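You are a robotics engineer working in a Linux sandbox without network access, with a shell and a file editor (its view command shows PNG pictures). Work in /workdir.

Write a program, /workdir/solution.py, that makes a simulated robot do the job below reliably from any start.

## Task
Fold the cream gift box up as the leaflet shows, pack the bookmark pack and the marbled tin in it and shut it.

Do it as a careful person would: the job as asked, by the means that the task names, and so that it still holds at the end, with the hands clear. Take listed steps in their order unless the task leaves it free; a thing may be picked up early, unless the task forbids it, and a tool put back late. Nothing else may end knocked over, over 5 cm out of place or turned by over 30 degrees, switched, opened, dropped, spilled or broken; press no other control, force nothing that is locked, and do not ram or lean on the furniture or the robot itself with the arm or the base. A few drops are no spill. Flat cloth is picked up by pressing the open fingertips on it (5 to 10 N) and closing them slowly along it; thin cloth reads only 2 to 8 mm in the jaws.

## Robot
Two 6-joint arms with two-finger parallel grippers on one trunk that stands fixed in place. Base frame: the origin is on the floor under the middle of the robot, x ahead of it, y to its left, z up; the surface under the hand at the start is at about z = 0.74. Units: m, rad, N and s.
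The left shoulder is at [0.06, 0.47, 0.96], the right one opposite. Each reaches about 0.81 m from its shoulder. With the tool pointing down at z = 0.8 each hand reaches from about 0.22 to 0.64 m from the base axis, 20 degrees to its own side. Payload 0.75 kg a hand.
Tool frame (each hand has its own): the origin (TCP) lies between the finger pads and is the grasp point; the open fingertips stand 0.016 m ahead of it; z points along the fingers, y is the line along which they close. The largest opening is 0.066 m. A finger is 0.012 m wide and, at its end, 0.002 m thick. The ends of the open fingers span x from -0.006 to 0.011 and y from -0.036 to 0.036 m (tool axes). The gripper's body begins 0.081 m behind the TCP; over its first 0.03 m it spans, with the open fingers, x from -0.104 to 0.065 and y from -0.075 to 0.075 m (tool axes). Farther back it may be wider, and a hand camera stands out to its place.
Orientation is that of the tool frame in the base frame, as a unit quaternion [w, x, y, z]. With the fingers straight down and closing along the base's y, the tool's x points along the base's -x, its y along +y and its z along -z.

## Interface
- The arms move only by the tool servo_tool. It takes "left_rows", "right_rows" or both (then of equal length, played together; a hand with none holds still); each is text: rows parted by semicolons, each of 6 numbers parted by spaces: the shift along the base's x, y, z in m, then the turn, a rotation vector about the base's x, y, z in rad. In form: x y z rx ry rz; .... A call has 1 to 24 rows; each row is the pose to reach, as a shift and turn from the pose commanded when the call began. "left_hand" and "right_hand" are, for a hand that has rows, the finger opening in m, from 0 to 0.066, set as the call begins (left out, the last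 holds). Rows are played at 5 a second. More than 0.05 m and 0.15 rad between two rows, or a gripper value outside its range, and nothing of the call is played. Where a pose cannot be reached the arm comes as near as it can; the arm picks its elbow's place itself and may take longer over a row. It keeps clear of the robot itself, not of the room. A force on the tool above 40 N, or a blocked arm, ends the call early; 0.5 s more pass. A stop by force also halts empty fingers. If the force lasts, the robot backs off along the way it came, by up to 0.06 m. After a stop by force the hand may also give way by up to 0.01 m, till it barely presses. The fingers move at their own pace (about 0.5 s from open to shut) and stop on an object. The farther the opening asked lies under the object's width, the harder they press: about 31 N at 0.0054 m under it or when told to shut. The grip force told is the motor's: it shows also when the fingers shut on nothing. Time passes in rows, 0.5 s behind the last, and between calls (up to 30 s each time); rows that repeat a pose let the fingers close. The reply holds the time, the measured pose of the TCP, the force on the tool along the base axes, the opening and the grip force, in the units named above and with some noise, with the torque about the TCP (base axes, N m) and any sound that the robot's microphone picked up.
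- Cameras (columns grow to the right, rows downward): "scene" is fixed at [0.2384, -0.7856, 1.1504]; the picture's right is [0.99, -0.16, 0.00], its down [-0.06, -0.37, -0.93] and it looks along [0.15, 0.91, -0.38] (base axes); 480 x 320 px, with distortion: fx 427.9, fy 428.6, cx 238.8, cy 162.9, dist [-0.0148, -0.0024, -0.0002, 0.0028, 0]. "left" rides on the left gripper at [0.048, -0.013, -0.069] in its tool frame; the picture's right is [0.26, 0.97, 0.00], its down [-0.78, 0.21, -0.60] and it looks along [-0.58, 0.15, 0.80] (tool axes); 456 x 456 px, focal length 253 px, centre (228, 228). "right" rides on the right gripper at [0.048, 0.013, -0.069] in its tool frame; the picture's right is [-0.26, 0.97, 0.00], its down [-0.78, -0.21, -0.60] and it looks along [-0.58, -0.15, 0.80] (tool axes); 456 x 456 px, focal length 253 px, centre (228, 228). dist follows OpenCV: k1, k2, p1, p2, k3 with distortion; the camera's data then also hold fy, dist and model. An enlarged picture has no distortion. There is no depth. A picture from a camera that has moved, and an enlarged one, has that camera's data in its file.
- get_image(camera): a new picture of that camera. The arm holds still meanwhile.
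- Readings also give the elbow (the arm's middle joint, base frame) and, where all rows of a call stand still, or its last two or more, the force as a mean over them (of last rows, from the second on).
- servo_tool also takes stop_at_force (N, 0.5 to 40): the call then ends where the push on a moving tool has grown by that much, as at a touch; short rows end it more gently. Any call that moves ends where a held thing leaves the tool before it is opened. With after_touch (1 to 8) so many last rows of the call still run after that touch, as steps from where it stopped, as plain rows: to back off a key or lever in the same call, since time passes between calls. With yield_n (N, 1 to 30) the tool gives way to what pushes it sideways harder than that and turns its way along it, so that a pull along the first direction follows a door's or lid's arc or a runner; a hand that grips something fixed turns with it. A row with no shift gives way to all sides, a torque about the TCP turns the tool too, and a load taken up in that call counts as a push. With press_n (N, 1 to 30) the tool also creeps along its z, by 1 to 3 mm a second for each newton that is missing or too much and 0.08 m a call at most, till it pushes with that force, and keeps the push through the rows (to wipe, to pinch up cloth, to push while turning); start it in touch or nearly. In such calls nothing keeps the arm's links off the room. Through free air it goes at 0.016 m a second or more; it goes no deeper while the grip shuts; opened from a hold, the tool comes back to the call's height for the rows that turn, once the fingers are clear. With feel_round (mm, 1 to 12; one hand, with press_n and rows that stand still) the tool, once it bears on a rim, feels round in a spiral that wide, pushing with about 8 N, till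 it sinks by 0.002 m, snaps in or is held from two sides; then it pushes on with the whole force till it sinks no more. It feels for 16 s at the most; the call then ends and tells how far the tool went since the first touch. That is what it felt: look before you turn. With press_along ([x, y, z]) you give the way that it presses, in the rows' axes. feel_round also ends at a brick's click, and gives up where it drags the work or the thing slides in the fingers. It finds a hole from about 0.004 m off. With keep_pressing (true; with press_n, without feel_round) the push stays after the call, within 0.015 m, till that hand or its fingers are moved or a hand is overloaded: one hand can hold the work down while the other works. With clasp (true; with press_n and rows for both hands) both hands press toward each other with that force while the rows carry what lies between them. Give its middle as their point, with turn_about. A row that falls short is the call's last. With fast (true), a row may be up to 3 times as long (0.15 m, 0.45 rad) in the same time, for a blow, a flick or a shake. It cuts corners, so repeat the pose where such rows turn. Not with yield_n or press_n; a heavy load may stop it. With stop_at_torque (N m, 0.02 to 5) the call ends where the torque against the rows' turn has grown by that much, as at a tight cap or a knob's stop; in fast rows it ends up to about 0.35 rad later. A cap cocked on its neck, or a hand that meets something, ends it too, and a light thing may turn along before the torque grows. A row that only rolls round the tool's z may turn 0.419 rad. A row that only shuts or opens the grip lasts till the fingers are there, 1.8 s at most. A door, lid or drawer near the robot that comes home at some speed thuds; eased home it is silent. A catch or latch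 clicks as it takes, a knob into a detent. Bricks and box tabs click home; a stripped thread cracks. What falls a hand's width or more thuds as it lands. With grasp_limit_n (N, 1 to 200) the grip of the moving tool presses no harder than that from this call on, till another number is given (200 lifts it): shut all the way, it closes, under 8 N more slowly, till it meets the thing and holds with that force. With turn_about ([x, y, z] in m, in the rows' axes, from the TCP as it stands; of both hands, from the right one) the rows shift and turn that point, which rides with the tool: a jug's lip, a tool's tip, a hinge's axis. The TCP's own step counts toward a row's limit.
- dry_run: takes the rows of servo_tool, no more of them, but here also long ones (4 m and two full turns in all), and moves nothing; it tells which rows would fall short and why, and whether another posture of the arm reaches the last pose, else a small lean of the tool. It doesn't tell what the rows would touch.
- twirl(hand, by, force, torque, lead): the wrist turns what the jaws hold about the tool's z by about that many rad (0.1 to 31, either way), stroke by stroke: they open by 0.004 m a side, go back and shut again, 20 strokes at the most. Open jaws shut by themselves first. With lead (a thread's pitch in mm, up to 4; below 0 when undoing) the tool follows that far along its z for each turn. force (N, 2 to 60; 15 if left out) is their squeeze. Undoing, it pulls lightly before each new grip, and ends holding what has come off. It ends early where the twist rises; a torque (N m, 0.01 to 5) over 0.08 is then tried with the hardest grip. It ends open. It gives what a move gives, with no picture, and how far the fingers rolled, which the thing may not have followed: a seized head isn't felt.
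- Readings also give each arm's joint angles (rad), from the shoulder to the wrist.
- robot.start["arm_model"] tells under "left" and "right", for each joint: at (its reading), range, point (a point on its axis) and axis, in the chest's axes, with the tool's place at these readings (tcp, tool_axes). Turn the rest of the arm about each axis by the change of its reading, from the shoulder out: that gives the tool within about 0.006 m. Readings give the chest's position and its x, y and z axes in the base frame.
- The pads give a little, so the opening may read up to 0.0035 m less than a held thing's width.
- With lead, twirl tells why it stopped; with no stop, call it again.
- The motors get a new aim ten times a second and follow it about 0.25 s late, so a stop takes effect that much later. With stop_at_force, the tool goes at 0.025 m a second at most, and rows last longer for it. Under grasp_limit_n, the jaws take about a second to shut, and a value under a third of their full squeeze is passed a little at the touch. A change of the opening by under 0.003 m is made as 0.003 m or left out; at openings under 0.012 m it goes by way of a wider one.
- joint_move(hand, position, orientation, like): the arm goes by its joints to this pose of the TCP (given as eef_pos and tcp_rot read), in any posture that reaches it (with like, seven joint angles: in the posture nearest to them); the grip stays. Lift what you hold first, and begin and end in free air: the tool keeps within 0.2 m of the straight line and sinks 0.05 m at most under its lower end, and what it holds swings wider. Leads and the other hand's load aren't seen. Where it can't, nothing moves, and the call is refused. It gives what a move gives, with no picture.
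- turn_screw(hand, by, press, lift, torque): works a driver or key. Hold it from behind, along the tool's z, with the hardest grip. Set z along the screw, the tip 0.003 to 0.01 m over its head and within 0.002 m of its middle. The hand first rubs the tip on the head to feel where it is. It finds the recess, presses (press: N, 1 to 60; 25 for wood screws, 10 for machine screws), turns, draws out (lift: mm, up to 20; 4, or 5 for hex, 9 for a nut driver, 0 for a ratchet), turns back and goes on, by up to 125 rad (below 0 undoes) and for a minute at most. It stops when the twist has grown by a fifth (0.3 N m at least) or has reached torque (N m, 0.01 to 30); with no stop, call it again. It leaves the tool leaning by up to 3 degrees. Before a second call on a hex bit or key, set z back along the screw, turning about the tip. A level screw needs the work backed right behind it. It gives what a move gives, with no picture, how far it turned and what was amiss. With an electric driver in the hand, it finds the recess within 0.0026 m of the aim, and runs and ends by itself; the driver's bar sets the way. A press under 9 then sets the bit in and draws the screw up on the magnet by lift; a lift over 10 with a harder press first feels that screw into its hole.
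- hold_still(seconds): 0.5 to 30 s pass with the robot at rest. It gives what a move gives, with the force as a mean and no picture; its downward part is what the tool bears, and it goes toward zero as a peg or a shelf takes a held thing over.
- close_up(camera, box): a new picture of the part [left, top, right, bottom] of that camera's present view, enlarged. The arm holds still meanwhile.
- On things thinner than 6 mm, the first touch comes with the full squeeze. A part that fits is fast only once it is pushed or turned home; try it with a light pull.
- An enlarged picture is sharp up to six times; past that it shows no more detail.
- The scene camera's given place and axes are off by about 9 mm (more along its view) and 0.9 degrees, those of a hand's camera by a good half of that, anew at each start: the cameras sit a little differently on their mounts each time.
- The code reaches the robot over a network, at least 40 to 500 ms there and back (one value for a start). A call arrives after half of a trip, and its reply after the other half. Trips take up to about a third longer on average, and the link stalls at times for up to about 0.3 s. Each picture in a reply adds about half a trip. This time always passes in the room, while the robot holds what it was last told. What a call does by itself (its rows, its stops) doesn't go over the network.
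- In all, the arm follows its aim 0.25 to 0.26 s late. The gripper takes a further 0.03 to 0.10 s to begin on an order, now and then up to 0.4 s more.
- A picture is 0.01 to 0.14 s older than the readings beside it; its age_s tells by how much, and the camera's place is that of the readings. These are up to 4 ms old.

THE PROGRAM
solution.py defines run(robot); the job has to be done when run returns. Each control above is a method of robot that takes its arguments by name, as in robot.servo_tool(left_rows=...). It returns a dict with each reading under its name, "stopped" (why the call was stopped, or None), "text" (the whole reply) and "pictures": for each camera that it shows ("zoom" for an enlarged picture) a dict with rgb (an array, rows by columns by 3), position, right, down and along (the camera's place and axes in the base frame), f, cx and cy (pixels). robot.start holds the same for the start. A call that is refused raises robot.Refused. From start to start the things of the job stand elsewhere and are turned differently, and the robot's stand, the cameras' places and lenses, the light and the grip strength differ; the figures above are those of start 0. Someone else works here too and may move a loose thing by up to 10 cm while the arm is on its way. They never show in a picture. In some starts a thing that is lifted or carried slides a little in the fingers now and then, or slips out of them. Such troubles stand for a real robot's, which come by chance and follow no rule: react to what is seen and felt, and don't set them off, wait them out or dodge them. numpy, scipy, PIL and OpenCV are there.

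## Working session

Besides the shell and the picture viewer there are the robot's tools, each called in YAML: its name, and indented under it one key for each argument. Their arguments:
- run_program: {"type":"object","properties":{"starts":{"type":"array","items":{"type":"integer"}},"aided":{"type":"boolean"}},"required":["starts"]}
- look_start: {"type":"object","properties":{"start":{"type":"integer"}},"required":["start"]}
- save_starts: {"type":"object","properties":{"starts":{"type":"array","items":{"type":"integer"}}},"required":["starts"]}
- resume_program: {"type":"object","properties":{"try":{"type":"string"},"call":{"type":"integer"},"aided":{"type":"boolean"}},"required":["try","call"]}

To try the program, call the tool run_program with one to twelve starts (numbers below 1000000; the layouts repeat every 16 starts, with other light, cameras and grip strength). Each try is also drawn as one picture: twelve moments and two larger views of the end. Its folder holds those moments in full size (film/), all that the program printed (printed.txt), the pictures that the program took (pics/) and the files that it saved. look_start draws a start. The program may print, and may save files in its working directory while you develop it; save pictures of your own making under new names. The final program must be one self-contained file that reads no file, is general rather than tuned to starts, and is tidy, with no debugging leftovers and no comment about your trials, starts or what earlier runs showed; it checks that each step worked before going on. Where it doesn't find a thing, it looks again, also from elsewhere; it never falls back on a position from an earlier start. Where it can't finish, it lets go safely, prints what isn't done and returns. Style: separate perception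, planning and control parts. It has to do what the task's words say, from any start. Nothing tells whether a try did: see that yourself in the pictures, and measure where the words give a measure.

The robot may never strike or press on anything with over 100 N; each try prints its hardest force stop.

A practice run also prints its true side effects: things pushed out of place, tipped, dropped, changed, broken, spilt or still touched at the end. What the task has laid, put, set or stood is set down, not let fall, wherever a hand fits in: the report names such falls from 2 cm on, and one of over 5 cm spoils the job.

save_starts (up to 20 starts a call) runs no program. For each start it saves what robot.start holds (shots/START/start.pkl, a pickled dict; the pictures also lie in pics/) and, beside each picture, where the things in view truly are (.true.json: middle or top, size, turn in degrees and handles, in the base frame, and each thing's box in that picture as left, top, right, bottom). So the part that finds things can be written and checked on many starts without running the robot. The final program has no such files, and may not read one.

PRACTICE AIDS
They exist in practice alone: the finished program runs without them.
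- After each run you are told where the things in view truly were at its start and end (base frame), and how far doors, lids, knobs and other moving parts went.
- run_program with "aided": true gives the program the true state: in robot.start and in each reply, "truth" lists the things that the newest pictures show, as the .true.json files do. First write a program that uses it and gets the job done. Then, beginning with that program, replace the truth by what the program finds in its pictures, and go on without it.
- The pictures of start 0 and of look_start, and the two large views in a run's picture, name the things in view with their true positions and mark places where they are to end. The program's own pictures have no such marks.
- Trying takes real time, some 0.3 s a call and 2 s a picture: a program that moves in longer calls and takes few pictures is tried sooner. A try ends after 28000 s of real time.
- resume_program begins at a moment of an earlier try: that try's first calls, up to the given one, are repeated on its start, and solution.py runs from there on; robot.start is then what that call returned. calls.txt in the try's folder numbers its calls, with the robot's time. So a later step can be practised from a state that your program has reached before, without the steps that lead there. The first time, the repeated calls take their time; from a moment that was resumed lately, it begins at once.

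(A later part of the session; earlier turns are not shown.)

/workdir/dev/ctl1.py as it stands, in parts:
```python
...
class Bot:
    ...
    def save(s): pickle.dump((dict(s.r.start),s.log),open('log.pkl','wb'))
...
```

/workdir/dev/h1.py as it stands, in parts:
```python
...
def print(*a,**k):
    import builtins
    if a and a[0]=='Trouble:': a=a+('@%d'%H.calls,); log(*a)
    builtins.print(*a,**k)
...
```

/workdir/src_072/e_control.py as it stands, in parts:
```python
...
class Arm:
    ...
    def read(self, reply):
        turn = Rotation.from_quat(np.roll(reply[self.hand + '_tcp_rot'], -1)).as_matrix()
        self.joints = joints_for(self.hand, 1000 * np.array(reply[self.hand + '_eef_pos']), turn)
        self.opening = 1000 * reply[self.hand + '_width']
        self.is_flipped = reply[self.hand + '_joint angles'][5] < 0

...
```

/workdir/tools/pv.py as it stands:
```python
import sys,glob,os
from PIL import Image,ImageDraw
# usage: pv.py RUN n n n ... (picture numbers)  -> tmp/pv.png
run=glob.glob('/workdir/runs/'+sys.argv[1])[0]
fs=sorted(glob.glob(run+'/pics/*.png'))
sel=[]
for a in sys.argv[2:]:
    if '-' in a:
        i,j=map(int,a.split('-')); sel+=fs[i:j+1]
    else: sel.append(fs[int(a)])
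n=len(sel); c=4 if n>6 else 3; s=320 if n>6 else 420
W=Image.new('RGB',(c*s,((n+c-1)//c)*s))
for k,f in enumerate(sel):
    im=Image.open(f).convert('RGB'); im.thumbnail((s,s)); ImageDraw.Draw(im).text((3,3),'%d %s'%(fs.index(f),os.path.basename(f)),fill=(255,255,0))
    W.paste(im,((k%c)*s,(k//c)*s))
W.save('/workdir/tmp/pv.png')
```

```bash
cd /workdir && python3 - <<'EOF'
from PIL import Image
r='runs/072_start61/'
W=Image.new('RGB',(1368,912))
for k,f in enumerate(['pics/199_left.png','pics/216_left.png','pics/219_left.png','pics/222_left.png']):
    W.paste(Image.open(r+f).convert('RGB'),((k%3)*456,(k//3)*456))
im=Image.open(r+'film/09_348s.png').convert('RGB'); im.thumbnail((912,456)); W.paste(im,(456,456))
W.save('tmp/pv.png')
EOF
cat runs/072_start61/pics/199_left.json | head -c 600; echo; cat runs/072_start61/pics/216_left.json | head -c 600; echo;  cat runs/072_start61/pics/219_left.json | head -c 600
```

```text
{"position": [0.2854, 0.1791, 0.8991], "right": [0.971, 0.2388, -0.0056], "down": [0.192, -0.7665, 0.6128], "along": [0.142, -0.5962, -0.7903], "f": 252.7, "cx": 228.0, "cy": 228.0, "age_s": 0.037}
{"position": [0.2905, 0.1791, 0.8994], "right": [0.9675, 0.2529, -0.0081], "down": [0.2059, -0.7681, 0.6064], "along": [0.1471, -0.5883, -0.7951], "f": 252.7, "cx": 228.0, "cy": 228.0, "age_s": 0.018}
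{"position": [0.3243, 0.1429, 1.021], "right": [0.7274, -0.6782, 0.1042], "down": [-0.6716, -0.6723, 0.3116], "along": [-0.1412, -0.2966, -0.9445], "f": 252.7, "cx": 228.0, "cy": 228.0, "age_s": 0.028}
```

View /workdir/tmp/pv.png

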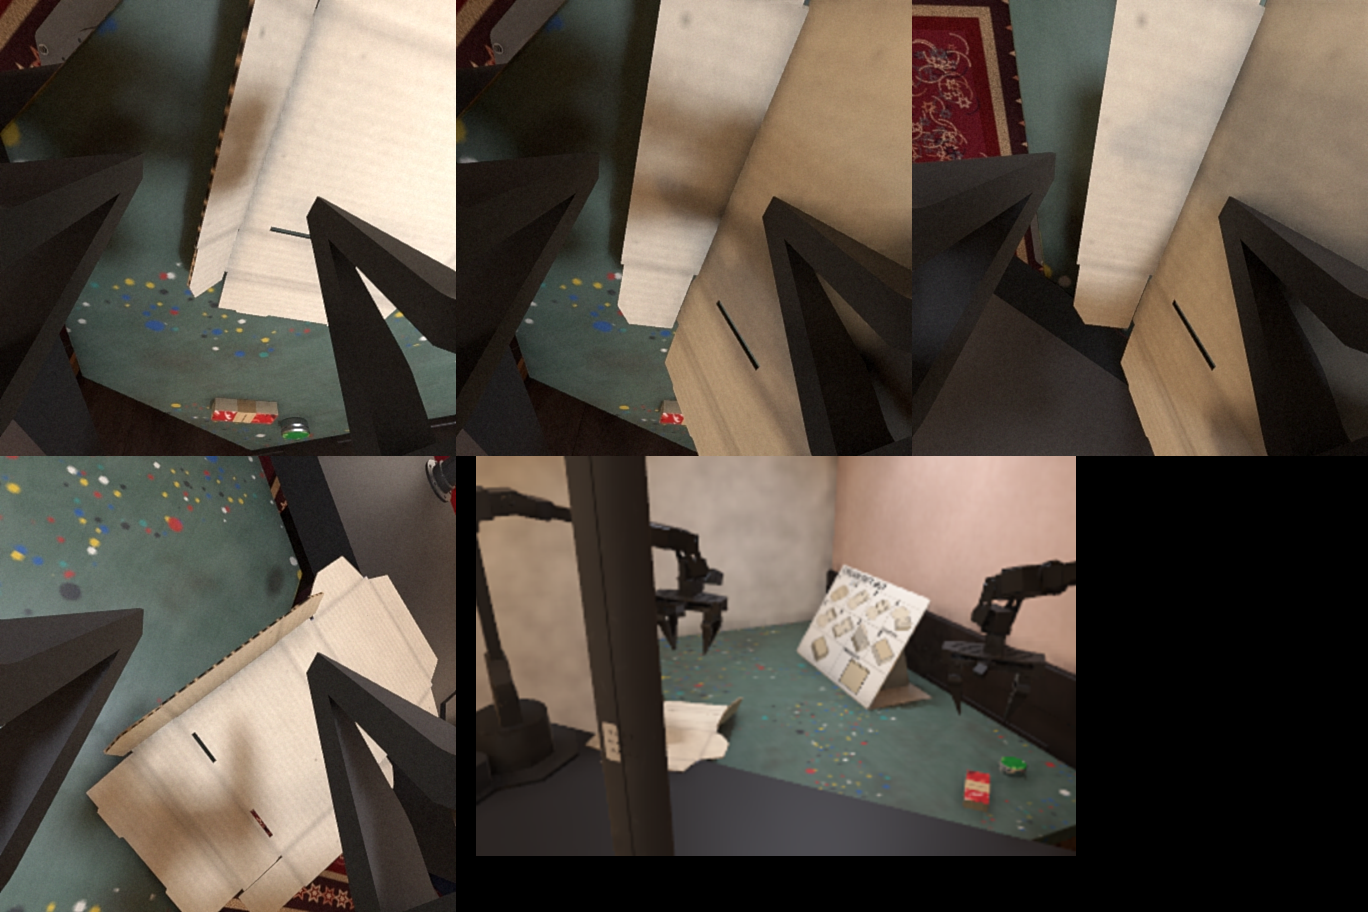

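```bash
cd /workdir && cat > tools/claw2.py <<'EOF'
import re,sys,glob
import numpy as np
pat=re.compile(r'\s+(\d+) t\d+ L n(\d+) at \[(.*?)\] miss \[(.*?)\] w([\d.]+) F\[(.*?)\](?: g(\d+))? \| (.*)')
V=lambda s: np.array(s.split(),float)
for g in sys.argv[1:]:
  for d in sorted(glob.glob('runs/'+g)):
    raw=open(d+"/log.txt").read().split('\n')
    L=[pat.match(l) for l in raw if " R n" not in l]; L=[(int(m[1]),int(m[2]),V(m[3]),V(m[4]),float(m[5]),V(m[6]),dict((k,int(v)) for k,v in re.findall(r'(\w+)=(-?\d+)',m[8])),m[7]) for m in L if m]
    moves={int(m[1]):m[2] for m in (re.match(r'LOOK (\d+) .*? d(\[.*?\])',l) for l in raw) if m}
    for j,(a,b,c) in enumerate(zip(L,L[1:],L[2:])):
        if a[4]>64 and a[5][2]>9 and b[1]==4 and b[0]==a[0]+1 and c[0]==a[0]+2 and b[4]<65.8 and a[2][2]<9:
            x,y=a[2][:2]
            k='fl' if y>215 else 'ri' if y<-100 else ('nw' if x<0 else 'fw') if y>150 else 'ns' if x<0 else 'fs'
            seq=[a]
            for e in L[j+1:]:
                if e[0]!=seq[-1][0]+1 or e[2][2]>40: break
                seq.append(e)
            nxt=min([n for n in moves if n>a[0]] or [0])
            print(d[5:8],d[-2:],a[0],k,'ang',[e[6].get(k,0) for e in seq],'w',[round(e[4]) for e in seq],'F',[round(np.linalg.norm(e[5])) for e in seq],moves.get(nxt,''))
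EOF
python3 tools/claw2.py '070_start49' '070_start51' '070_start52' '071*' | cut -c1-200
```

```text
070 49 89 ns ang [0, 0, 43] w [66, 59, 54] F [24, 21, 18] [-0.1 -0.4  0. ]
070 49 97 ns ang [17, 17, 75] w [65, 60, 46] F [24, 20, 18] [ 6.8 -1.2  0.1]
070 49 105 ns ang [35, 35, 110] w [66, 59, 34] F [21, 18, 19] [ 4.8 -0.4  0.7]
070 49 113 ns ang [55, 62, 138, 144, 144, 129, 88] w [66, 52, 22, 19, 19, 26, 38] F [21, 17, 23, 18, 18, 12, 12] [ 1.3 -0.1 -0.1]
070 49 128 fs ang [0, 0, 43] w [66, 58, 54] F [20, 20, 21] [-2.6  1.2 -0.2]
070 49 136 fs ang [17, 17, 76] w [66, 58, 47] F [20, 20, 18] [-4.4  3.4 -0.2]
070 49 144 fs ang [36, 36, 116] w [66, 59, 30] F [19, 21, 16] [-4.6  3.9 -0.8]
070 49 152 fs ang [60, 68, 138, 141, 146, 134, 90] w [66, 53, 25, 18, 19, 27, 38] F [20, 22, 18, 3, 17, 11, 10] [-2.8  2.6 -0.3]
070 49 169 ri ang [0, 0, 28] w [65, 59, 56] F [27, 22, 23] [-1.8  0.3  0.1]
070 49 300 nw ang [0, 0, 8] w [66, 58, 40] F [29, 20, 9] [-0.1 -0.1  0.2]
070 49 308 nw ang [8, 8, 78, 64, 68, 79] w [66, 59, 42, 30, 21, 12] F [26, 21, 22, 9, 13, 12] [ 7.8 -4.9 -1.7]
070 49 324 nw ang [41, 52, 141, 166, 166, 150, 126, 97] w [66, 53, 19, 7, 7, 16, 25, 38] F [23, 17, 18, 22, 23, 15, 14, 10] [-0.7  0.2 -0.1]
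070 49 340 fw ang [0, 0, 58] w [66, 56, 48] F [21, 21, 16] [-3.3  1.8 -0.3]
070 49 348 fw ang [26, 26, 130, 143, 143, 130, 109, 80] w [66, 55, 18, 3, 3, 16, 26, 38] F [20, 22, 14, 17, 17, 9, 13, 10] [-2.7  2.6  0.2]
070 49 361 fw ang [80, 84, 154, 166, 166, 146, 125, 98] w [66, 33, 14, 8, 8, 16, 26, 38] F [20, 28, 19, 17, 16, 13, 16, 9] [-2.2  3.  -0.8]
070 49 377 fl ang [0, 0, 0] w [66, 63, 40] F [23, 23, 13] [-2.3  1.4 -0.2]
070 49 390 fl ang [0, 0, 0] w [66, 63, 29] F [24, 24, 14] [-1.4  2.4  0.2]
070 49 406 fl ang [0, 0, 56] w [66, 56, 46] F [21, 21, 19] [ 0.1 -2.  -0.3]
070 49 422 fl ang [26, 26, 101] w [66, 63, 37] F [20, 20, 20] [ 0.2  1.5 -0. ]
070 49 430 fl ang [42, 49, 106] w [66, 48, 35] F [19, 16, 20] [ 0.3 -2.2 -0.2]
070 51 137 ns ang [0, 0, 42] w [66, 59, 53] F [25, 21, 21] [ 2.8 -1.7  0.4]
070 51 145 ns ang [16, 16, 70] w [66, 56, 44] F [24, 19, 23] [ 5.8 -1.2  1. ]
070 51 153 ns ang [34, 40, 117] w [66, 56, 25] F [23, 19, 15] [ 3.8 -1.6  0.1]
070 51 173 ns ang [58, 69, 140, 145, 145, 130, 117, 114] w [66, 49, 22, 19, 19, 26, 32, 30] F [21, 16, 27, 18, 18, 13, 4, 9] [10.  -2.4  0.8]
070 51 194 fs ang [0, 0, 39] w [65, 55, 50] F [18, 20, 19] [-7.7  1.2  0.1]
070 51 202 fs ang [15, 15, 68] w [66, 57, 46] F [19, 18, 17] [-9.5  4.7 -0.1]
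070 51 210 fs ang [32, 40, 123] w [66, 56, 22] F [20, 22, 12] [-3.7  2.2 -0.1]
070 51 218 fs ang [62, 72, 141, 145, 145, 132, 88] w [66, 49, 21, 19, 19, 27, 37] F [19, 22, 19, 15, 14, 9, 10] [-3.2  1.2 -0.1]
070 51 381 nw ang [0, 0, 24] w [66, 58, 45] F [19, 20, 18] [ 2.2 -1.7  0.6]
070 51 389 nw ang [24, 24, 109, 145, 145, 125, 103, 84] w [66, 57, 30, 3, 3, 14, 25, 38] F [21, 21, 15, 28, 27, 12, 12, 10] [ 6.1 -4.4 -0.3]
070 51 402 nw ang [84, 84, 153, 161, 161, 145, 119, 96] w [66, 34, 12, 7, 7, 15, 25, 38] F [19, 18, 14, 23, 22, 13, 12, 10] [ 3.1 -3.  -0.2]
070 51 418 fw ang [0, 0, 51] w [66, 58, 44] F [20, 20, 16] [-10.2   0.9   2.1]
070 51 426 fw ang [26, 26, 152, 147, 147, 135, 114, 84] w [66, 60, 10, 4, 4, 16, 26, 37] F [20, 20, 8, 21, 22, 11, 10, 8] [-1.9  4.9 -0.1]
070 51 439 fw ang [84, 84, 160, 165, 165, 150, 127, 98] w [66, 41, 11, 7, 7, 16, 26, 38] F [19, 18, 14, 14, 15, 8, 7, 9] [-1.5  1.9 -0. ]
070 51 455 fl ang [0, 0, 52] w [66, 57, 43] F [19, 15, 17] [  1.1 -10.   -0.4]
070 51 463 fl ang [26, 26, 104] w [66, 54, 33] F [20, 15, 14] [ 1.6 -5.1 -0.2]
070 52 98 ns ang [0, 0, 42] w [66, 57, 53] F [21, 19, 21] [ 2.3 -1.3  0.2]
070 52 106 ns ang [16, 16, 70] w [66, 56, 45] F [24, 18, 19] [ 6.6 -0.6  0.5]
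070 52 114 ns ang [33, 33, 107] w [66, 58, 34] F [18, 17, 14] [ 5.1 -2.1  0.3]
070 52 122 ns ang [53, 62, 138, 142, 142, 126, 85] w [66, 51, 21, 19, 19, 26, 38] F [23, 16, 25, 17, 21, 11, 12] [ 2.8 -0.9  0.2]
070 52 137 fs ang [0, 0, 43] w [66, 60, 53] F [19, 21, 18] [-5.7  1.6 -0.2]
070 52 145 fs ang [18, 18, 76] w [66, 57, 46] F [21, 21, 17] [-7.   4.1 -0.4]
070 52 153 fs ang [36, 50, 126] w [66, 52, 23] F [18, 21, 17] [-2.3  3.4  0.2]
070 52 161 fs ang [65, 71, 139, 150, 150, 139, 90] w [66, 52, 26, 20, 20, 26, 38] F [23, 24, 20, 17, 16, 16, 10] [-1.5  1.3 -0.5]
070 52 176 ri ang [0, 0, 27] w [64, 59, 55] F [23, 22, 18] [-1.9  3.7  0.1]
070 52 308 nw ang [0, 0, 61] w [65, 59, 50] F [29, 19, 20] [ 1.2 -0.8 -0.4]
070 52 316 nw ang [27, 27, 108, 162, 162, 142, 119, 95] w [66, 58, 34, 7, 7, 15, 25, 38] F [21, 23, 18, 26, 23, 13, 12, 9] [-2.3 -1.4 -0.5]
070 52 332 fw ang [0, 0, 12] w [66, 58, 9] F [19, 22, 8] [-5.9  3.4 -0.5]
070 52 340 fw ang [12, 13, 90, 158, 158, 134, 114, 92] w [65, 59, 43, 8, 8, 15, 25, 38] F [19, 21, 20, 14, 15, 12, 10, 10] [-3.2  6.1 -1.4]
070 52 356 fl ang [0, 0, 5] w [66, 55, 20] F [25, 20, 7] [-0.1 -1.8  0.4]
070 52 364 fl ang [5, 5, 66] w [66, 59, 48] F [19, 18, 17] [ 1.4 -3.3 -0.1]
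071 55 395 nw ang [0, 0, 52] w [65, 57, 42] F [30, 26, 16] [ 9.2 -5.5 -1.3]
071 55 403 nw ang [24, 24, 100, 160, 160, 138, 124, 114, 103, 93, 93] w [65, 57, 37, 7, 7, 15, 20, 26, 31, 37, 38] F [27, 21, 20, 24, 25, 16, 14, 15, 14, 6, 11] [-3.1 -0.5 -0.6]
071 55 422 fw ang [0, 0, 42] w [65, 58, 36] F [24, 24, 13] [-12.6   0.1   3. ]
071 55 430 fw ang [25, 26, 163, 164, 164, 143, 130, 119, 108, 97, 97] w [66, 62, 8, 7, 7, 16, 22, 27, 32, 38, 38] F [24, 26, 14, 14, 13, 15, 11, 13, 12, 13, 9] [-1.5  2.7 -1. ]
071 55 449 fl ang [0, 0, 56] w [66, 59, 46] F [23, 22, 16] [-0.  -9.4 -0. ]
071 55 465 fl ang [25, 25, 99] w [66, 56, 36] F [25, 20, 18] [ 0.1  0.2 -0.3]
071 55 473 fl ang [37, 47, 104] w [66, 47, 34] F [20, 16, 17] [ 0.8 -2.8 -0.2]
```

```bash
cd /workdir && python3 tools/claw1.py '069*' '070*' '068*' '067*' '066*' 2>&1 | awk '{print $1,$2,$3,$4,$7,$9,$10,$11}' | column -c 200 | head -70
```

```text
bash: column: command not found
```

```bash
cd /workdir && cat src/c_perception.py
```

```text
# ======================================================================================
# Perception
# ======================================================================================

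TABLE_CODE, SHADED_CODE = colour_code([COLOURS['table'], COLOURS['shaded']])

# The corners of one finger, in the tool frame, with y counted from its inner face.
FINGER = np.array([(x, y, z) for z, x_range, thickness in ((17, (-4, 9), 3), (-20, (-18, 23), 18),
                                                           (-50, (-30, 35), 30))
                   for x in x_range for y in (-1, thickness)], float)
# The outline of an open finger's end, as the hand's camera sees it.
FINGERTIP = np.array([(15.3, 43.3, -14), (9.5, 32.1, 13.7), (.2, 31.6, 12.7), (-9, 34, -14)])


class Camera:
    """A pinhole. The columns of `axes` are the picture's right, its down and the line of sight."""

    def __init__(self, position, axes, focal=250., centre=(0., 0.)):
        self.position, self.axes, self.focal, self.centre = position, axes, focal, np.array(centre)

    def project(self, points):
        seen = (points - self.position) @ self.axes
        depth = np.where(seen[..., 2:] > 5, seen[..., 2:], np.nan)
        return self.centre + self.focal * seen[..., :2] / depth

    def rays(self, pixels):
        return unit(np.c_[(pixels - self.centre) / self.focal, np.ones(len(pixels))]) @ self.axes.T

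    def moved(self, twist):
        return Camera(self.position + twist[:3], rotation(twist[3:]) @ self.axes, self.focal, self.centre)


def stated_camera(picture):
    """The camera of a picture, placed as the robot reads it."""
    left, _, right = np.linalg.svd(np.array([picture['right'], picture['down'], picture['along']]).T)
    return Camera(1000 * np.array(picture['position']), left @ right, picture['f'],
                  (picture['cx'] - .5, picture['cy'] - .5))


def as_background(codes, thing):
    """Colour codes in which reds pass for the table, unless the thing that is looked for is red."""
    if thing is None or thing.is_red:
        return codes
    redness = np.clip((codes[..., 1:2] - 1.3) / .6, 0, 1)
    return codes + redness * (TABLE_CODE - codes)


class View:
    """A picture in which to look for a thing, its camera, and which of its pixels the robot hides."""

    def __init__(self, picture, camera, thing=None):
        self.camera = camera
        self.code = as_background(colour_code(picture['rgb']), thing)
        self.hidden = np.zeros(self.code.shape[:2], np.uint8)
        self.blurred = {}

    def hide_fingers(self, tcp, turn, opening):
        for sign in (1, -1):
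            pixels = self.camera.project((FINGER + [0, opening / 2, 0]) * [1, sign, 1] @ turn.T + tcp)
            pixels = pixels[np.isfinite(pixels[:, 0])].astype(np.int32)
            cv2.fillConvexPoly(self.hidden, cv2.convexHull(pixels), 1)

    def hide_balls(self, centres, radii):
        depths = (centres - self.camera.position) @ self.camera.axes[:, 2]
        for pixel, radius, depth in zip(self.camera.project(centres), radii, depths):
            if depth > radius:
                cv2.circle(self.hidden, tuple(int(v) for v in pixel), int(self.camera.focal * radius / depth), 1, -1)

    def shrink(self, factor):
        """Brings the picture down to fewer pixels, for a thing that is very near."""
        self.code, self.hidden = (cv2.resize(image, None, fx=1 / factor, fy=1 / factor, interpolation=cv2.INTER_AREA)
                                  for image in (self.code, self.hidden))
        camera = self.camera
        self.camera = Camera(camera.position, camera.axes, camera.focal / factor, (camera.centre + .5) / factor - .5)

    def colours(self, pixels, blur):
        """Colour codes at a two-dimensional array of pixels; NaN where nothing is seen."""
        if not pixels.size:
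            return np.zeros(pixels.shape[:2] + (3,))
        blur = round(2 * blur) / 2 + .2
        if blur not in self.blurred:
            self.blurred[blur] = cv2.GaussianBlur(self.code, (0, 0), blur)
            self.blurred[blur][cv2.dilate(self.hidden, np.ones((int(2 * blur) + 3,) * 2)) > 0] = np.nan
        pixels = np.clip(np.nan_to_num(pixels, nan=-9), -9, 9999).astype(np.float32)
        return cv2.remap(self.blurred[blur], pixels, None, cv2.INTER_LINEAR, borderValue=(np.nan,) * 3)


def render(pieces, eye, rays):
    """How far each ray gets among the (slab, frame) pieces, and the colour code that it meets."""
    depths, codes = np.full(len(rays), np.inf), np.tile(TABLE_CODE, (len(rays), 1))
    for slab, (axes, origin) in pieces:
        depth, face = slab.first_hit((eye - origin) @ axes, rays @ axes)
        nearer = depth < depths
        shade = slab.is_card * np.clip(1 - 1.2 * slab.normals @ axes[2], 0, 1)
        palette = slab.codes + shade[:, None] * (SHADED_CODE - slab.codes)
        depths[nearer], codes[nearer] = depth[nearer], palette[face[nearer]]
    return depths, codes


class Edges:
    """The points on a thing's edges at which a camera should see a change of colour, `reach`
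    pixels to either side."""

    def __init__(self, thing, values, camera, reach, others=(), ignored=()):
        frames = thing.frames(values)
        pieces = list(zip(thing.slabs, frames))
        pieces += [piece for other in others for piece in zip(other.slabs, other.frames())]
        points = thing.edge_points(values)
        tangents = np.vstack([slab.tangents @ axes.T for slab, (axes, _) in zip(thing.slabs, frames)])
        pixels = camera.project(points)
        runs = np.nan_to_num(camera.project(points + tangents) - pixels)
        pixels, normals = np.nan_to_num(pixels), unit(runs[:, ::-1] * [1, -1])
        probes = np.vstack([pixels, pixels - reach * normals, pixels + reach * normals])
        depths, codes = render(pieces, camera.position, camera.rays(probes))
        distances = np.linalg.norm(points - camera.position, axis=1)
        contrast = np.subtract(*np.split(as_background(codes, thing), 3)[1:])
        strength = np.linalg.norm(contrast, axis=1)
        foreshortening = np.linalg.norm(runs, axis=1) * distances / camera.focal
        parts = np.concatenate([[slab.part] * len(slab.points) for slab in thing.slabs])
        self.chosen = ((depths[:len(points)] > distances - 1.5) & (strength > .25) & (foreshortening > .3)
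                       & ~np.isin(parts, ignored))
        self.points, self.pixels, self.normals, self.parts, self.strength, self.contrast = (
            array[self.chosen] for array in (points, pixels, normals, parts, strength, unit(contrast)))

    def responses(self, view, offsets, reach):
        """How much of the expected change of colour shows at each offset across each edge."""
        side = lambda shift: view.colours(
            self.pixels[:, None] + (offsets + shift)[:, None] * self.normals[:, None], reach * .4)
        change = np.einsum('nok,nk->no', side(-reach) - side(reach), self.contrast)
        return change / self.strength[:, None]


def evidence(responses):
    """Edges that show count for a guess, edges that are missing count against it."""
    return np.nansum(np.clip(responses, -.3, .8) - .2, -1)


class Template:
    """Pairs of points to either side of a thing's edges, for coarse searches in steps of `step`."""

    def __init__(self, thing, values, eye, step, most, others=()):
        self.step, self.middle = step, to_world(values[:3], [0, 0, 0])[0]
        sight = unit(self.middle - eye)
        right = unit(np.cross(sight, [0, 1, 0]))
        camera = Camera(eye, np.stack([right, np.cross(sight, right), sight], 1), np.linalg.norm(self.middle - eye))
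        edges = Edges(thing, values, camera, .8 * step, others, thing.doubtful_parts())
        sparse = slice(None, None, 1 + len(edges.points) // most)
        rays = [camera.rays(edges.pixels + sign * .8 * step * edges.normals) for sign in (-1, 1)]
        self.sides = [(eye + ray * (edges.points[:, 2:] - eye[2]) / ray[:, 2:])[sparse] for ray in rays]
        self.expected = (edges.contrast / edges.strength[:, None])[sparse]

    def best(self, guesses, place, views):
        """The guess that the pictures bear out best. `place` moves points as guesses say."""
        scores = np.zeros(len(guesses))
        for start in range(0, len(guesses), 4000):
            chunk = slice(start, start + 4000)
            sides = [place(guesses[chunk], side) for side in self.sides]
            for view in views:
                blur = .35 * self.step * view.camera.focal / np.linalg.norm(self.middle - view.camera.position)
                first, second = (view.colours(view.camera.project(side), blur) for side in sides)
                scores[chunk] += evidence(np.einsum('snk,nk->sn', first - second, self.expected))
        return guesses[scores.argmax()]


def steps_up_to(limit, size):
    return size * np.arange(-np.ceil(limit / size), np.ceil(limit / size) + 1)


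def search_spot(thing, values, views, span, turn_span, step, others=()):
    """The best spot within `span` and `turn_span` of the given one."""
    eye = views[0].camera.position if span < 150 else to_world(values[:3], 600 * UP)[0]
    template = Template(thing, values, eye, step, 200 if span > 50 else 600, others)
    shifts = steps_up_to(span, step)
    turns = steps_up_to(min(turn_span, thing.turn_limit), step / DEG / thing.radius)
    place = lambda spots, points: to_world(spots, to_local(values[:3], points))
    return template.best(values[:3] + grid(shifts, shifts, turns), place, views)


def search_camera(thing, view, span):
    """The camera, turned by up to `span` about each of its axes so that the thing shows best."""
    eye = view.camera.position
    template = Template(thing, thing.values, eye, 8, 200)
    turns = steps_up_to(span * DEG, 7 / np.linalg.norm(template.middle - eye))
    guesses = grid(turns, turns, steps_up_to(span * DEG, 2 * DEG)) @ view.camera.axes.T
    best = template.best(guesses, lambda turns, points: eye + (points - eye) @ rotation(turns), [view])
    return view.camera.moved(np.r_[0, 0, 0, best])


def search_angle(thing, values, crease, view, camera, others):
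    """The angle of one crease, within its doubt, that the picture bears out best."""
    k = thing.index[crease]
    angles = thing.values[k] + np.arange(-2.5 * thing.doubts[k], 2.5 * thing.doubts[k] + 1, 2.5)
    scores = []
    for angle in angles:
        edges = Edges(thing, np.r_[values[:k], angle, values[k + 1:]], camera, 2, others)
        best = np.max(edges.responses(view, np.arange(-2., 2.5), 2), 1)
        scores.append(evidence(best - .15) - .5 * ((angle - thing.values[k]) / thing.doubts[k]) ** 2)
    return angles[np.argmax(scores)]


Fit = namedtuple('Fit', 'values doubts camera camera_covariance seen matched')


def refine(thing, values, view, camera_doubts, radii, others=(), ignored=()):
    """Draws the thing's edges onto those of the picture, by moving the thing and the camera as
    far as their doubts allow. `radii` tells how many pixels off to look, round by round."""
    count = len(values)
    prior = np.r_[thing.values, np.zeros(6)]
    firmness = np.r_[thing.doubts, camera_doubts] ** -2.
    state = np.r_[values, np.zeros(6)]
    for radius in radii:
        camera = view.camera.moved(state[count:])
        reach = max(1.5, radius / 3)
        edges = Edges(thing, state[:count], camera, reach, others, ignored)
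        offsets = np.arange(-radius - .5, radius + .6, .5)
        responses = edges.responses(view, offsets, reach)
        seen = np.isfinite(responses[:, abs(offsets) <= 2.5]).all(1)
        responses = np.nan_to_num(responses)
        peaks = 1 + np.argmax((responses * np.exp(-.5 * (offsets / radius) ** 2))[:, 1:-1], 1)
        before, peak, after = (responses[np.arange(len(peaks)), peaks + k] for k in (-1, 0, 1))
        found = offsets[peaks] + .25 * np.clip((after - before) / np.maximum(2 * peak - before - after, 1e-3), -1, 1)
        trust = seen * np.clip(2.5 * peak - .3, 0, 1) * np.minimum(edges.strength, 1)
        across = lambda shift: np.sum((camera.project(edges.points + shift) - edges.pixels) * edges.normals, 1)
        gradient = np.nan_to_num(np.stack([across(axis) for axis in np.eye(3)], 1))
        motions = [thing.edge_points(state[:count] + change)[edges.chosen] - edges.points for change in .1 * np.eye(count)]
        jacobian = np.c_[np.einsum('pnk,nk->np', 10 * np.array(motions), gradient), -gradient,
                         -np.cross(edges.points - camera.position, gradient)]
        change, scale = np.zeros(count + 6), max(.8, radius / 3)
        for _ in range(6):
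            misfit = found - jacobian @ change
            weights = trust / (1 + (misfit / scale) ** 2) ** 2 / (2 * scale) ** 2
            covariance = np.linalg.inv(jacobian.T @ (jacobian * weights[:, None]) + np.diag(firmness))
            change = covariance @ (jacobian.T @ (weights * found) + firmness * (prior - state))
        state += change
    matched = seen & (peak > .25) & (abs(misfit) < 1.3)
    return Fit(state[:count], np.sqrt(np.diag(covariance))[:count], view.camera.moved(state[count:]),
               covariance[count:, count:], edges.parts[seen], edges.parts[matched])


def quality(fit):
    """The share of the edges in view that were found where the fit puts them."""
    return len(fit.matched) / (len(fit.seen) + 8)


# How far a camera may be off: its place, and its turn in rad.
CALIBRATED = np.array([2., 2., 2., .005, .005, .004])
UNCALIBRATED = np.array([15., 15., 15., .08, .08, .08])


def locate(thing, view, span, turn_span, others=()):
    """Fits a thing that lies within `span` and `turn_span` of its last spot to a calibrated picture."""
    values = thing.values.copy()
    for step in [step for step in (18, 9) if span > 8 * step] + [3]:
        values[:3] = search_spot(thing, values, [view], span, turn_span, step, others)
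        span, turn_span = 1.3 * step, 1.3 * step / DEG / thing.radius
    rough = refine(thing, values, view, CALIBRATED, (5, 3), others, thing.doubtful_parts())
    values = rough.values
    for crease, k in thing.index.items():
        if thing.doubts[k] > 2.5:
            values[k] = search_angle(thing, values, crease, view, rough.camera, others)
    return refine(thing, values, view, CALIBRATED, (4, 3, 2, 2), others)


def camera_by_fingers(pictures, camera):
    """Where a hand's camera sits in the tool frame, told by the outline of the open fingers."""
    brightness = np.mean([colour_code(picture['rgb'])[..., 0] for picture in pictures], 0)
    points, outward = [], []
    for outline in (FINGERTIP, FINGERTIP * [1, -1, 1]):
        pixels = camera.project(outline)
        for k in range(3):
            normal = unit((pixels[k + 1] - pixels[k])[::-1] * [1, -1])
            points.append(np.linspace(outline[k], outline[k + 1], 12)[2:-2])
            outward += [normal * np.sign(normal @ (pixels[k] - pixels.mean(0)))] * 8
    shift = np.zeros(3)
    for span, step, blur in ((18, 2, 3), (3, .6, 1.2), (.6, .2, .8)):
        shifts = shift + grid(*[steps_up_to(span, step)] * 3)
        pixels, blurred = camera.project(np.vstack(points) - shifts[:, None]), cv2.GaussianBlur(brightness, (0, 0), blur)
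        outside, inside = (cv2.remap(blurred, np.float32(pixels + side * blur * np.array(outward)), None, cv2.INTER_LINEAR)
                           for side in (1, -1))
        shift = shifts[np.minimum(outside - inside, 1).sum(1).argmax()]
    return camera.position + shift


class HandEye:
    """Where a hand and its camera truly are. `errors` holds each joint's offset, how that grows
    with its angle, and the camera's turn on its mount; `bias` is what the latest look adds."""

    SPREAD = np.r_[.02, .02, .02, .04, .04, .07, .01, .01, .01, .004, .008, .002, .01, .01, .01]
    USUAL_JOINTS = np.array([0., .6, 1.1, 0., 1.3, 0.])

    def __init__(self, hand, tcp, turn, camera):
        self.hand, self.errors, self.bias = hand, np.zeros(len(self.SPREAD)), np.zeros(3)
        self.mount = Camera((camera.position - tcp) @ turn, turn.T @ camera.axes, camera.focal, camera.centre)
        self.camera_place = self.mount.position

    def joints_of(self, stated):
        turn = stated.axes @ self.mount.axes.T
        return joints_for(self.hand, stated.position - turn @ self.mount.position, turn)

    def offsets(self, joints):
        return self.errors[:6] + self.errors[6:12] * (joints - self.USUAL_JOINTS)

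    def tool(self, joints):
        return tool_pose(self.hand, joints + self.offsets(joints))

    def camera(self, joints):
        (tcp, turn), tilt = self.tool(joints), rotation(self.errors[12:])
        return Camera(tcp + turn @ (TIP + tilt @ (self.camera_place - TIP)), turn @ tilt @ self.mount.axes,
                      self.mount.focal, self.mount.centre)

    def settle(self, joints, found):
        """Takes in where a picture showed the camera to be."""
        due, tip = self.camera(joints), aim_of_tool(*self.tool(joints)).tip
        self.bias = found.position + found.axes @ due.axes.T @ (tip - due.position) - tip


class Calibration:
    """Finds both hands' errors, and the spots at which the blank lay, from all its sightings."""

    NOISE = np.diag([.8, .8, .8, .003, .003, .002]) ** 2

    def __init__(self, eyes):
        self.eyes, self.spots, self.sightings = eyes, [], []

    def count(self, hand):
        return sum(sighting[0] == hand for sighting in self.sightings)

    def add(self, hand, joints, fit):
        """Takes in where the camera was found to be, from the blank at its latest spot."""
        axes, origin = frame_of(fit.values[:3])
        whitening = np.linalg.inv(np.linalg.cholesky(fit.camera_covariance + self.NOISE))
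        self.sightings.append((hand, joints, len(self.spots) - 1, whitening,
                               (fit.camera.position - origin) @ axes, axes.T @ fit.camera.axes))
        start = np.concatenate([self.eyes[hand].errors for hand in HANDS] + self.spots)
        self._adopt(least_squares(self._misfits, start, args=(np.array(self.spots),), x_scale='jac',
                                  loss='soft_l1', f_scale=2).x)

    def _adopt(self, state):
        count = len(HandEye.SPREAD)
        self.eyes['left'].errors, self.eyes['right'].errors, spots = np.split(state, [count, 2 * count])
        self.spots = list(spots.reshape(-1, 3))

    def _misfits(self, state, guesses):
        self._adopt(state)
        misfits = [eye.errors / eye.SPREAD for eye in self.eyes.values()] + list((self.spots - guesses) / 100)
        for hand, joints, k, whitening, position, axes in self.sightings:
            due, (turn, origin) = self.eyes[hand].camera(joints), frame_of(self.spots[k])
            misfits.append(whitening @ np.r_[origin + turn @ position - due.position, rotvec(turn @ axes @ due.axes.T)])
        return np.concatenate(misfits)


class TableMap:
    """Where the table top lies bare, and where something stands on it or beside it."""

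    CELL, CORNER, SHAPE = 8., np.array([120., -640.]), (100, 170)

    def __init__(self, sightings, covered):
        """`sightings` pairs each view with the things that lay in it; `covered` are things
        that are taken to have table under them."""
        cells = self.CORNER + self.CELL * grid(*map(range, self.SHAPE))
        cells = np.c_[cells, np.full(len(cells), TABLE)]
        bare, other = np.zeros((2, len(cells)))
        for view, things in sightings:
            rays = unit(cells - view.camera.position)
            pieces = [piece for thing in things for piece in zip(thing.slabs, thing.frames())]
            screened = np.isfinite(render(pieces, view.camera.position, rays)[0])
            colours = view.colours(view.camera.project(cells)[:, None], 1.5)[:, 0]
            near_blank = ndimage.binary_dilation(screened.reshape(self.SHAPE), iterations=6).ravel()
            screened = ndimage.binary_dilation(screened.reshape(self.SHAPE)).ravel()
            seen = np.isfinite(colours[:, 0]) & ~screened & (rays[:, 2] < -.45)
            if np.sum(seen & near_blank) > 30:
                usual = np.quantile(colours[seen & near_blank, 1], .3)
                alike = colours[:, 1] < usual + .25
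                bare += seen & alike
                other += seen & ~alike
        under = [render(zip(thing.slabs, thing.frames()), to_world(thing.spot, 5000 * UP)[0],
                        unit(cells - to_world(thing.spot, 5000 * UP)[0]))[0] < np.inf for thing in covered]
        table = (2 * bare > other) | (np.any(under, 0) & (other == 0))
        table = ndimage.median_filter(table.reshape(self.SHAPE), 3)
        table = ndimage.binary_fill_holes(ndimage.binary_closing(table, iterations=3))
        table = ndimage.binary_opening(table, iterations=3)
        patches, _ = ndimage.label(table)
        self.table = patches == 1 + np.argmax(np.bincount(patches[table])[1:])
        in_front = (np.cumsum(self.table, 0) == 0) & self.table.any(0)
        patches, _ = ndimage.label(~self.table & ~in_front)
        self.standing = np.isin(patches, patches[-1][patches[-1] > 0])
        depth = lambda area: self.CELL * (ndimage.distance_transform_edt(area) - ndimage.distance_transform_edt(~area))
        self._support, self._clearance = depth(self.table), depth(~self.standing)

    def _read(self, field, points):
        index = np.moveaxis((points[..., :2] - self.CORNER) / self.CELL, -1, 0)
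        return ndimage.map_coordinates(field, index, order=1, mode='nearest')

    def support(self, points):
        """How far inside the table's edges the points lie."""
        return self._read(self._support, points)

    def clearance(self, points):
        """How far the points lie from anything that stands."""
        return self._read(self._clearance, points)
```

```bash
cd /workdir && python3 tools/claw1.py '069*' '070*' '068*' '067*' '066*' 2>&1 | awk '{printf "%s %s %s %s %s %s %s | ", $1,$2,$3,$4,$7,$9,$11; if (NR%3==0) print ""}'; echo; cat tmp/fk3.py | head -60; ls tmp/*.pkl | head -30
```

```text
fl 32:390 0>0 w63.7>36 7.1 6.8 F24>23 | fl 37:413 0>0 w63.4>38 9.1 9.0 F24>24 | fl 37:429 0>0 w64.7>40 6.1 6.1 F21>24 | 
fl 47:452 0>0 w59.6>36 8.0 4.5 F20>23 | fl 49:377 0>0 w63.1>40 11.0 10.4 F23>22 | fl 49:390 0>0 w62.7>29 9.9 9.8 F24>23 | 
fl 56:379 0>0 w58.2>29 6.6 -0.3 F27>20 | fl 59:383 0>0 w64.6>27 8.6 8.4 F22>24 | fl 59:396 0>0 w64.6>39 8.5 8.4 F28>28 | 
fl 37:445 0>3 w59.0>40 5.7 0.0 F21>20 | fl 41:365 0>3 w54.1>33 10.7 1.4 F23>22 | fl 42:469 0>5 w58.3>40 6.4 -0.2 F20>20 | 
fl 52:356 0>5 w55.4>20 10.1 -0.6 F24>20 | fl 55:509 0>6 w58.2>7 6.9 0.3 F19>18 | fl 56:395 2>15 w57.6>44 7.2 0.5 F20>16 | 
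fl 55:517 6>21 w59.5>42 5.3 -0.6 F19>19 | fl 34:530 0>22 w59.6>44 8.4 3.8 F23>17 | fl 37:461 3>24 w60.6>45 4.6 -0.1 F25>22 | 
fl 51:455 0>52 w57.2>43 8.9 1.5 F19>15 | fl 49:406 0>56 w56.3>46 8.7 2.4 F20>21 | fl 32:406 0>60 w57.6>49 7.6 0.8 F22>20 | 
fl 59:412 0>61 w59.3>48 6.6 1.2 F24>22 | fl 47:465 2>62 w58.1>49 5.9 1.9 F25>22 | fl 42:477 5>65 w59.8>49 5.4 -0.1 F16>14 | 
fl 52:364 5>66 w58.6>48 6.6 -0.2 F19>18 | fl 41:378 4>70 w57.6>43 7.7 1.3 F24>21 | fs 55:216 0>5 w57.7>23 7.0 0.2 F19>18 | 
fs 59:136 0>9 w57.8>43 6.9 -0.6 F20>22 | fs 51:194 0>39 w54.7>50 9.2 2.2 F18>17 | fs 22:121 0>40 w57.2>49 7.4 -0.6 F20>23 | 
fs 32:172 0>42 w56.9>53 7.6 0.7 F21>20 | fs 47:130 0>42 w59.0>52 6.4 -0.4 F22>21 | fs 37:183 0>43 w58.6>54 6.7 0.6 F22>21 | 
fs 41:140 0>43 w58.3>54 6.2 -0.8 F18>18 | fs 49:128 0>43 w58.3>54 5.6 -0.6 F19>20 | fs 52:137 0>43 w59.5>53 5.2 -0.2 F19>20 | 
fs 56:137 0>43 w59.8>55 3.9 1.0 F21>21 | fs 34:198 0>44 w60.8>56 4.2 0.3 F19>20 | fs 42:204 0>44 w58.8>55 6.5 -0.4 F18>18 | 
fs 55:229 5>47 w60.1>44 4.6 -0.0 F17>18 | fs 59:144 9>63 w57.4>49 6.4 -1.1 F20>20 | fw 56:339 0>6 w60.2>4 4.9 -0.1 F19>20 | 
fw 59:343 0>6 w58.3>25 5.8 -0.3 F21>22 | fw 52:332 0>12 w57.9>9 7.2 0.2 F19>22 | fw 55:477 0>16 w57.1>22 8.2 1.2 F20>22 | 
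fw 42:432 0>18 w59.5>33 4.0 0.2 F20>18 | fw 34:493 0>20 w61.4>0 3.8 0.1 F22>22 | fw 41:341 0>21 w57.9>43 7.1 -0.5 F20>20 | 
fw 51:418 0>51 w58.0>44 6.8 0.7 F18>19 | fw 47:428 0>57 w59.1>46 6.2 -0.2 F20>22 | fw 37:389 0>58 w56.2>48 7.6 2.6 F23>23 | 
fw 49:340 0>58 w56.1>48 8.5 0.3 F20>21 | fw 32:366 0>60 w57.2>49 5.6 0.7 F21>21 | fw 59:359 6>61 w61.0>48 4.0 0.6 F20>20 | 
fw 56:355 6>66 w60.8>50 4.3 0.2 F20>20 | ns 55:144 0>0 w58.1>43 7.3 1.5 F23>19 | ns 55:152 0>0 w59.3>31 6.2 0.9 F21>20 | 
ns 56:90 0>0 w64.0>31 6.7 6.1 F24>22 | ns 59:89 0>3 w59.8>36 5.7 0.4 F21>21 | ns 55:160 0>4 w59.0>40 5.8 0.4 F21>17 | 
ns 42:128 0>7 w57.4>36 7.9 0.1 F23>19 | ns 56:98 0>40 w56.0>51 9.7 0.7 F22>19 | ns 41:85 0>41 w59.6>51 5.6 1.1 F22>17 | 
ns 22:110 0>42 w58.8>52 6.5 -0.1 F24>26 | ns 34:159 0>42 w59.2>52 5.8 -0.1 F28>22 | ns 51:137 0>42 w59.0>53 6.2 1.2 F25>21 | 
ns 52:98 0>42 w57.3>53 7.8 -0.5 F21>18 | ns 32:133 0>43 w60.2>55 5.0 -0.2 F20>20 | ns 37:138 0>43 w59.0>54 5.3 -1.0 F25>23 | 
ns 47:91 0>43 w61.5>53 5.2 2.1 F25>21 | ns 49:89 0>43 w59.2>54 6.2 1.6 F24>21 | ns 59:97 3>44 w60.0>49 5.4 0.2 F21>18 | 
ns 55:168 5>54 w59.3>48 5.4 0.5 F20>20 | ns 42:136 7>62 w58.8>50 6.4 0.2 F18>17 | nw 32:334 0>0 w56.6>38 8.6 0.2 F28>19 | 
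nw 41:309 0>0 w64.9>39 4.4 4.6 F30>26 | nw 47:373 0>0 w57.2>33 7.8 0.1 F24>19 | nw 47:386 0>0 w58.8>39 5.7 -0.4 F22>17 | 
nw 55:395 0>0 w57.8>41 7.1 0.0 F25>22 | nw 55:411 0>0 w59.8>42 6.6 1.3 F20>19 | nw 55:419 0>0 w59.4>36 5.2 -0.7 F26>23 | 
nw 55:432 0>0 w59.2>41 4.6 -1.2 F25>23 | nw 55:440 0>2 w60.3>34 4.6 0.1 F22>21 | nw 59:311 0>5 w58.1>41 7.7 1.0 F24>21 | 
nw 42:395 0>6 w55.2>39 10.7 1.4 F20>17 | nw 56:307 0>6 w57.3>38 8.6 2.8 F26>21 | nw 37:357 0>8 w58.4>41 6.2 -0.2 F27>23 | 
nw 49:300 0>8 w58.1>40 7.3 0.5 F29>20 | nw 47:399 0>20 w59.5>33 5.1 0.0 F24>23 | nw 41:317 0>23 w59.4>44 6.0 0.7 F25>21 | 
nw 51:381 0>24 w58.0>45 6.8 0.9 F19>20 | nw 55:453 2>25 w59.9>44 4.1 -0.8 F27>22 | nw 22:143 0>26 w58.8>36 5.4 -0.7 F28>26 | 
nw 56:315 6>59 w59.2>45 6.6 2.9 F24>22 | nw 32:342 0>60 w56.6>48 8.0 -0.2 F24>21 | nw 34:469 0>61 w58.0>49 7.1 0.1 F25>22 | 
nw 52:308 0>61 w58.9>50 5.2 -0.8 F29>19 | nw 37:365 8>63 w56.0>47 8.1 -1.3 F28>23 | nw 59:319 5>64 w58.3>46 6.9 0.6 F26>23 | 
nw 42:408 6>65 w58.6>48 7.1 1.2 F19>18 | nw 49:308 8>78 w59.0>42 5.4 0.1 F26>21 | ri 47:180 0>25 w59.5>53 9.1 2.8 F18>20 | 
ri 22:132 0>26 w59.7>51 4.1 0.1 F22>20 | ri 55:265 0>26 w60.5>55 3.9 1.6 F18>16 | ri 42:245 0>27 w59.3>55 6.5 1.5 F21>19 | 
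ri 52:176 0>27 w58.6>55 5.0 1.2 F23>20 | ri 32:211 0>28 w59.5>57 5.4 0.3 F20>20 | ri 34:237 0>28 w60.1>56 4.7 0.1 F19>20 | 
ri 41:179 0>28 w60.9>57 4.6 0.2 F20>20 | ri 49:169 0>28 w59.4>56 5.9 0.8 F22>21 | ri 56:177 0>28 w60.2>56 6.1 1.3 F18>19 | 
ri 59:184 0>28 w60.7>56 5.1 0.0 F20>19 | ri 37:231 0>30 w63.1>59 2.1 0.1 F22>20 | 
import sys,os; sys.path.insert(0,'/workdir/tmp')
from fake import *
os.makedirs('/tmp/fk',exist_ok=True); os.chdir('/tmp/fk')
for K in sys.argv[1:]:
    d=pickle.load(open(glob.glob('/workdir/runs/05*_start%s/survey.pkl'%K)[-1],'rb'))
    r=Fake(int(K)); r.start=d['start']; job=Job(r); w=job.watch
    w.search_blank(); w.calibration.spots.append(job.box.spot)
    shots=[Shot(*s) for s in d['shots']]; seen=set(); S=[]
    for s in shots[2:]:
        key=tuple(s.joints)
        if key not in seen: seen.add(key); S.append(s)
    for i,s in enumerate(S):
        if i%7<5: w.sight_blank(s)
        else: w.survey.append(s)
    for it in w.items: w.search_item(it,w.survey[-8:])
    w.map_table(); out=[]
    def look(hand,thing,searches=None,load=None,guesses=None):
        thing.doubts[:]=1; return True
    w.look=look; w.sight_blank=lambda s:True
    def st(t,h,sp): out.append(t.name[0]+''.join(x.hand[0] for x in h).upper()); Worker._stroke(job,t,h,sp)
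    job._stroke=st; B=job.box
    A={'near side':{},'far side':{'near side':85},'strip':{'far side':85},'back ears':{'rim':7},'front ears':{n:90 for n in BACK_EARS},'front':{n:85 for n in FRONT_EARS},'near wing':dict(zip(FRONT_CREASES,LOCKED)),'far wing':{'near wing':92},'flap':{'far wing':95},'back':{'flap':50},'pack':{'back':35},'shut':{}}
    try:
        job.make_room()
        for n,a in A.items():
            for c,v in a.items(): B.expect(c,v,1)
            if job.bring(n): out.append('%s%s'%(n,B.spot.round().astype(int).tolist()))
            if n=='pack':
                for it in w.items:
                    place=room_for(it,B,w.items).mean(0); t=time.time(); m=packing_moves(it,B,place,w.ground,w.others(it))
                    out.append('%s%s:%s'%(it.name[0],it.spot.round().astype(int).tolist(),None if m is None else m[1].turn[:2,2].round(1).tolist()))
                    it.values[:]=[*to_world(B.spot,[*place,0])[0,:2],B.spot[2]+90]; it.level=CARD
    except Trouble as e: out.append('TROUBLE %s'%e)
    print(K,' '.join(out).replace(', ',','),flush=True)
if os.environ.get('ALL'):
    Packer._holds=lambda s,i:True; job.motion.clicks=2
    for c in FRONT_CREASES: B.expect(c,0,1)
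    for f in (0,45):
        B.expect('front',f,1); job.roll_front()
    try: job.pinch_tabs_home()
    except Trouble as e: print(e)
    for c,a in zip(FRONT_CREASES,LOCKED): B.expect(c,a,1)
    for it,y in zip(w.items,(-250,-330)): it.values[:]=[400,y,20]; it.level=0
    for it in w.items: job.pack(it); print(it.spot,is_packed(it,B,w.items),to_local(B.spot,to_world(it.spot,[0,0,0])))
    for g in (140,30,15,8):
        gs=[g,0]; job.lid_gap=lambda: gs.pop(0); job.shut(); print(r.n)
    # reach and stop messages
    so=r.servo_tool; msgs=[('text','right hand out of reach, approached as far as the arm can: row 1 (row 1: x)'),('stopped','stopped in row 2 (left hand): the held thing left the tool')]
    def sv(**k):
        x=so(**k)
        if msgs: a,b=msgs.pop(0); x[a]=b
        return x
    r.servo_tool=sv; g=job.arms['right'].goal; job.motion.move({'right':[g.raised(5),g.raised(10),g.raised(15),g.raised(20)],'left':[job.arms['left'].goal]}); print('ok',r.n)
tmp/cal12.pkl
tmp/fcorners.pkl
tmp/fing.pkl
tmp/matches.pkl
tmp/pnp.pkl
tmp/tins.pkl
```

```bash
cd /workdir && n=$(ls runs/072_start62/pics/*.png | wc -l); echo $n; python3 tools/pv.py 072_start62 $((n-24))-$((n-9)); grep -n get_image runs/072_start62/calls.txt | tail -26 | awk '{printf "%s@%s ", $1,$2}'
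```

```text
87
379:379@589.3 387:387@599.5 390:390@603.1 393:393@606.4 403:403@620.0 411:411@630.6 414:414@634.5 427:427@658.8 432:432@666.8 435:435@671.1 446:446@688.7 449:449@693.5 455:455@702.8 456:456@703.2 462:462@710.1 463:463@710.2 466:466@713.6 469:469@716.6 475:475@725.1 476:476@725.5 482:482@733.1 483:483@733.2 486:486@736.0 489:489@744.1 514:514@777.9 522:522@791.1 
```

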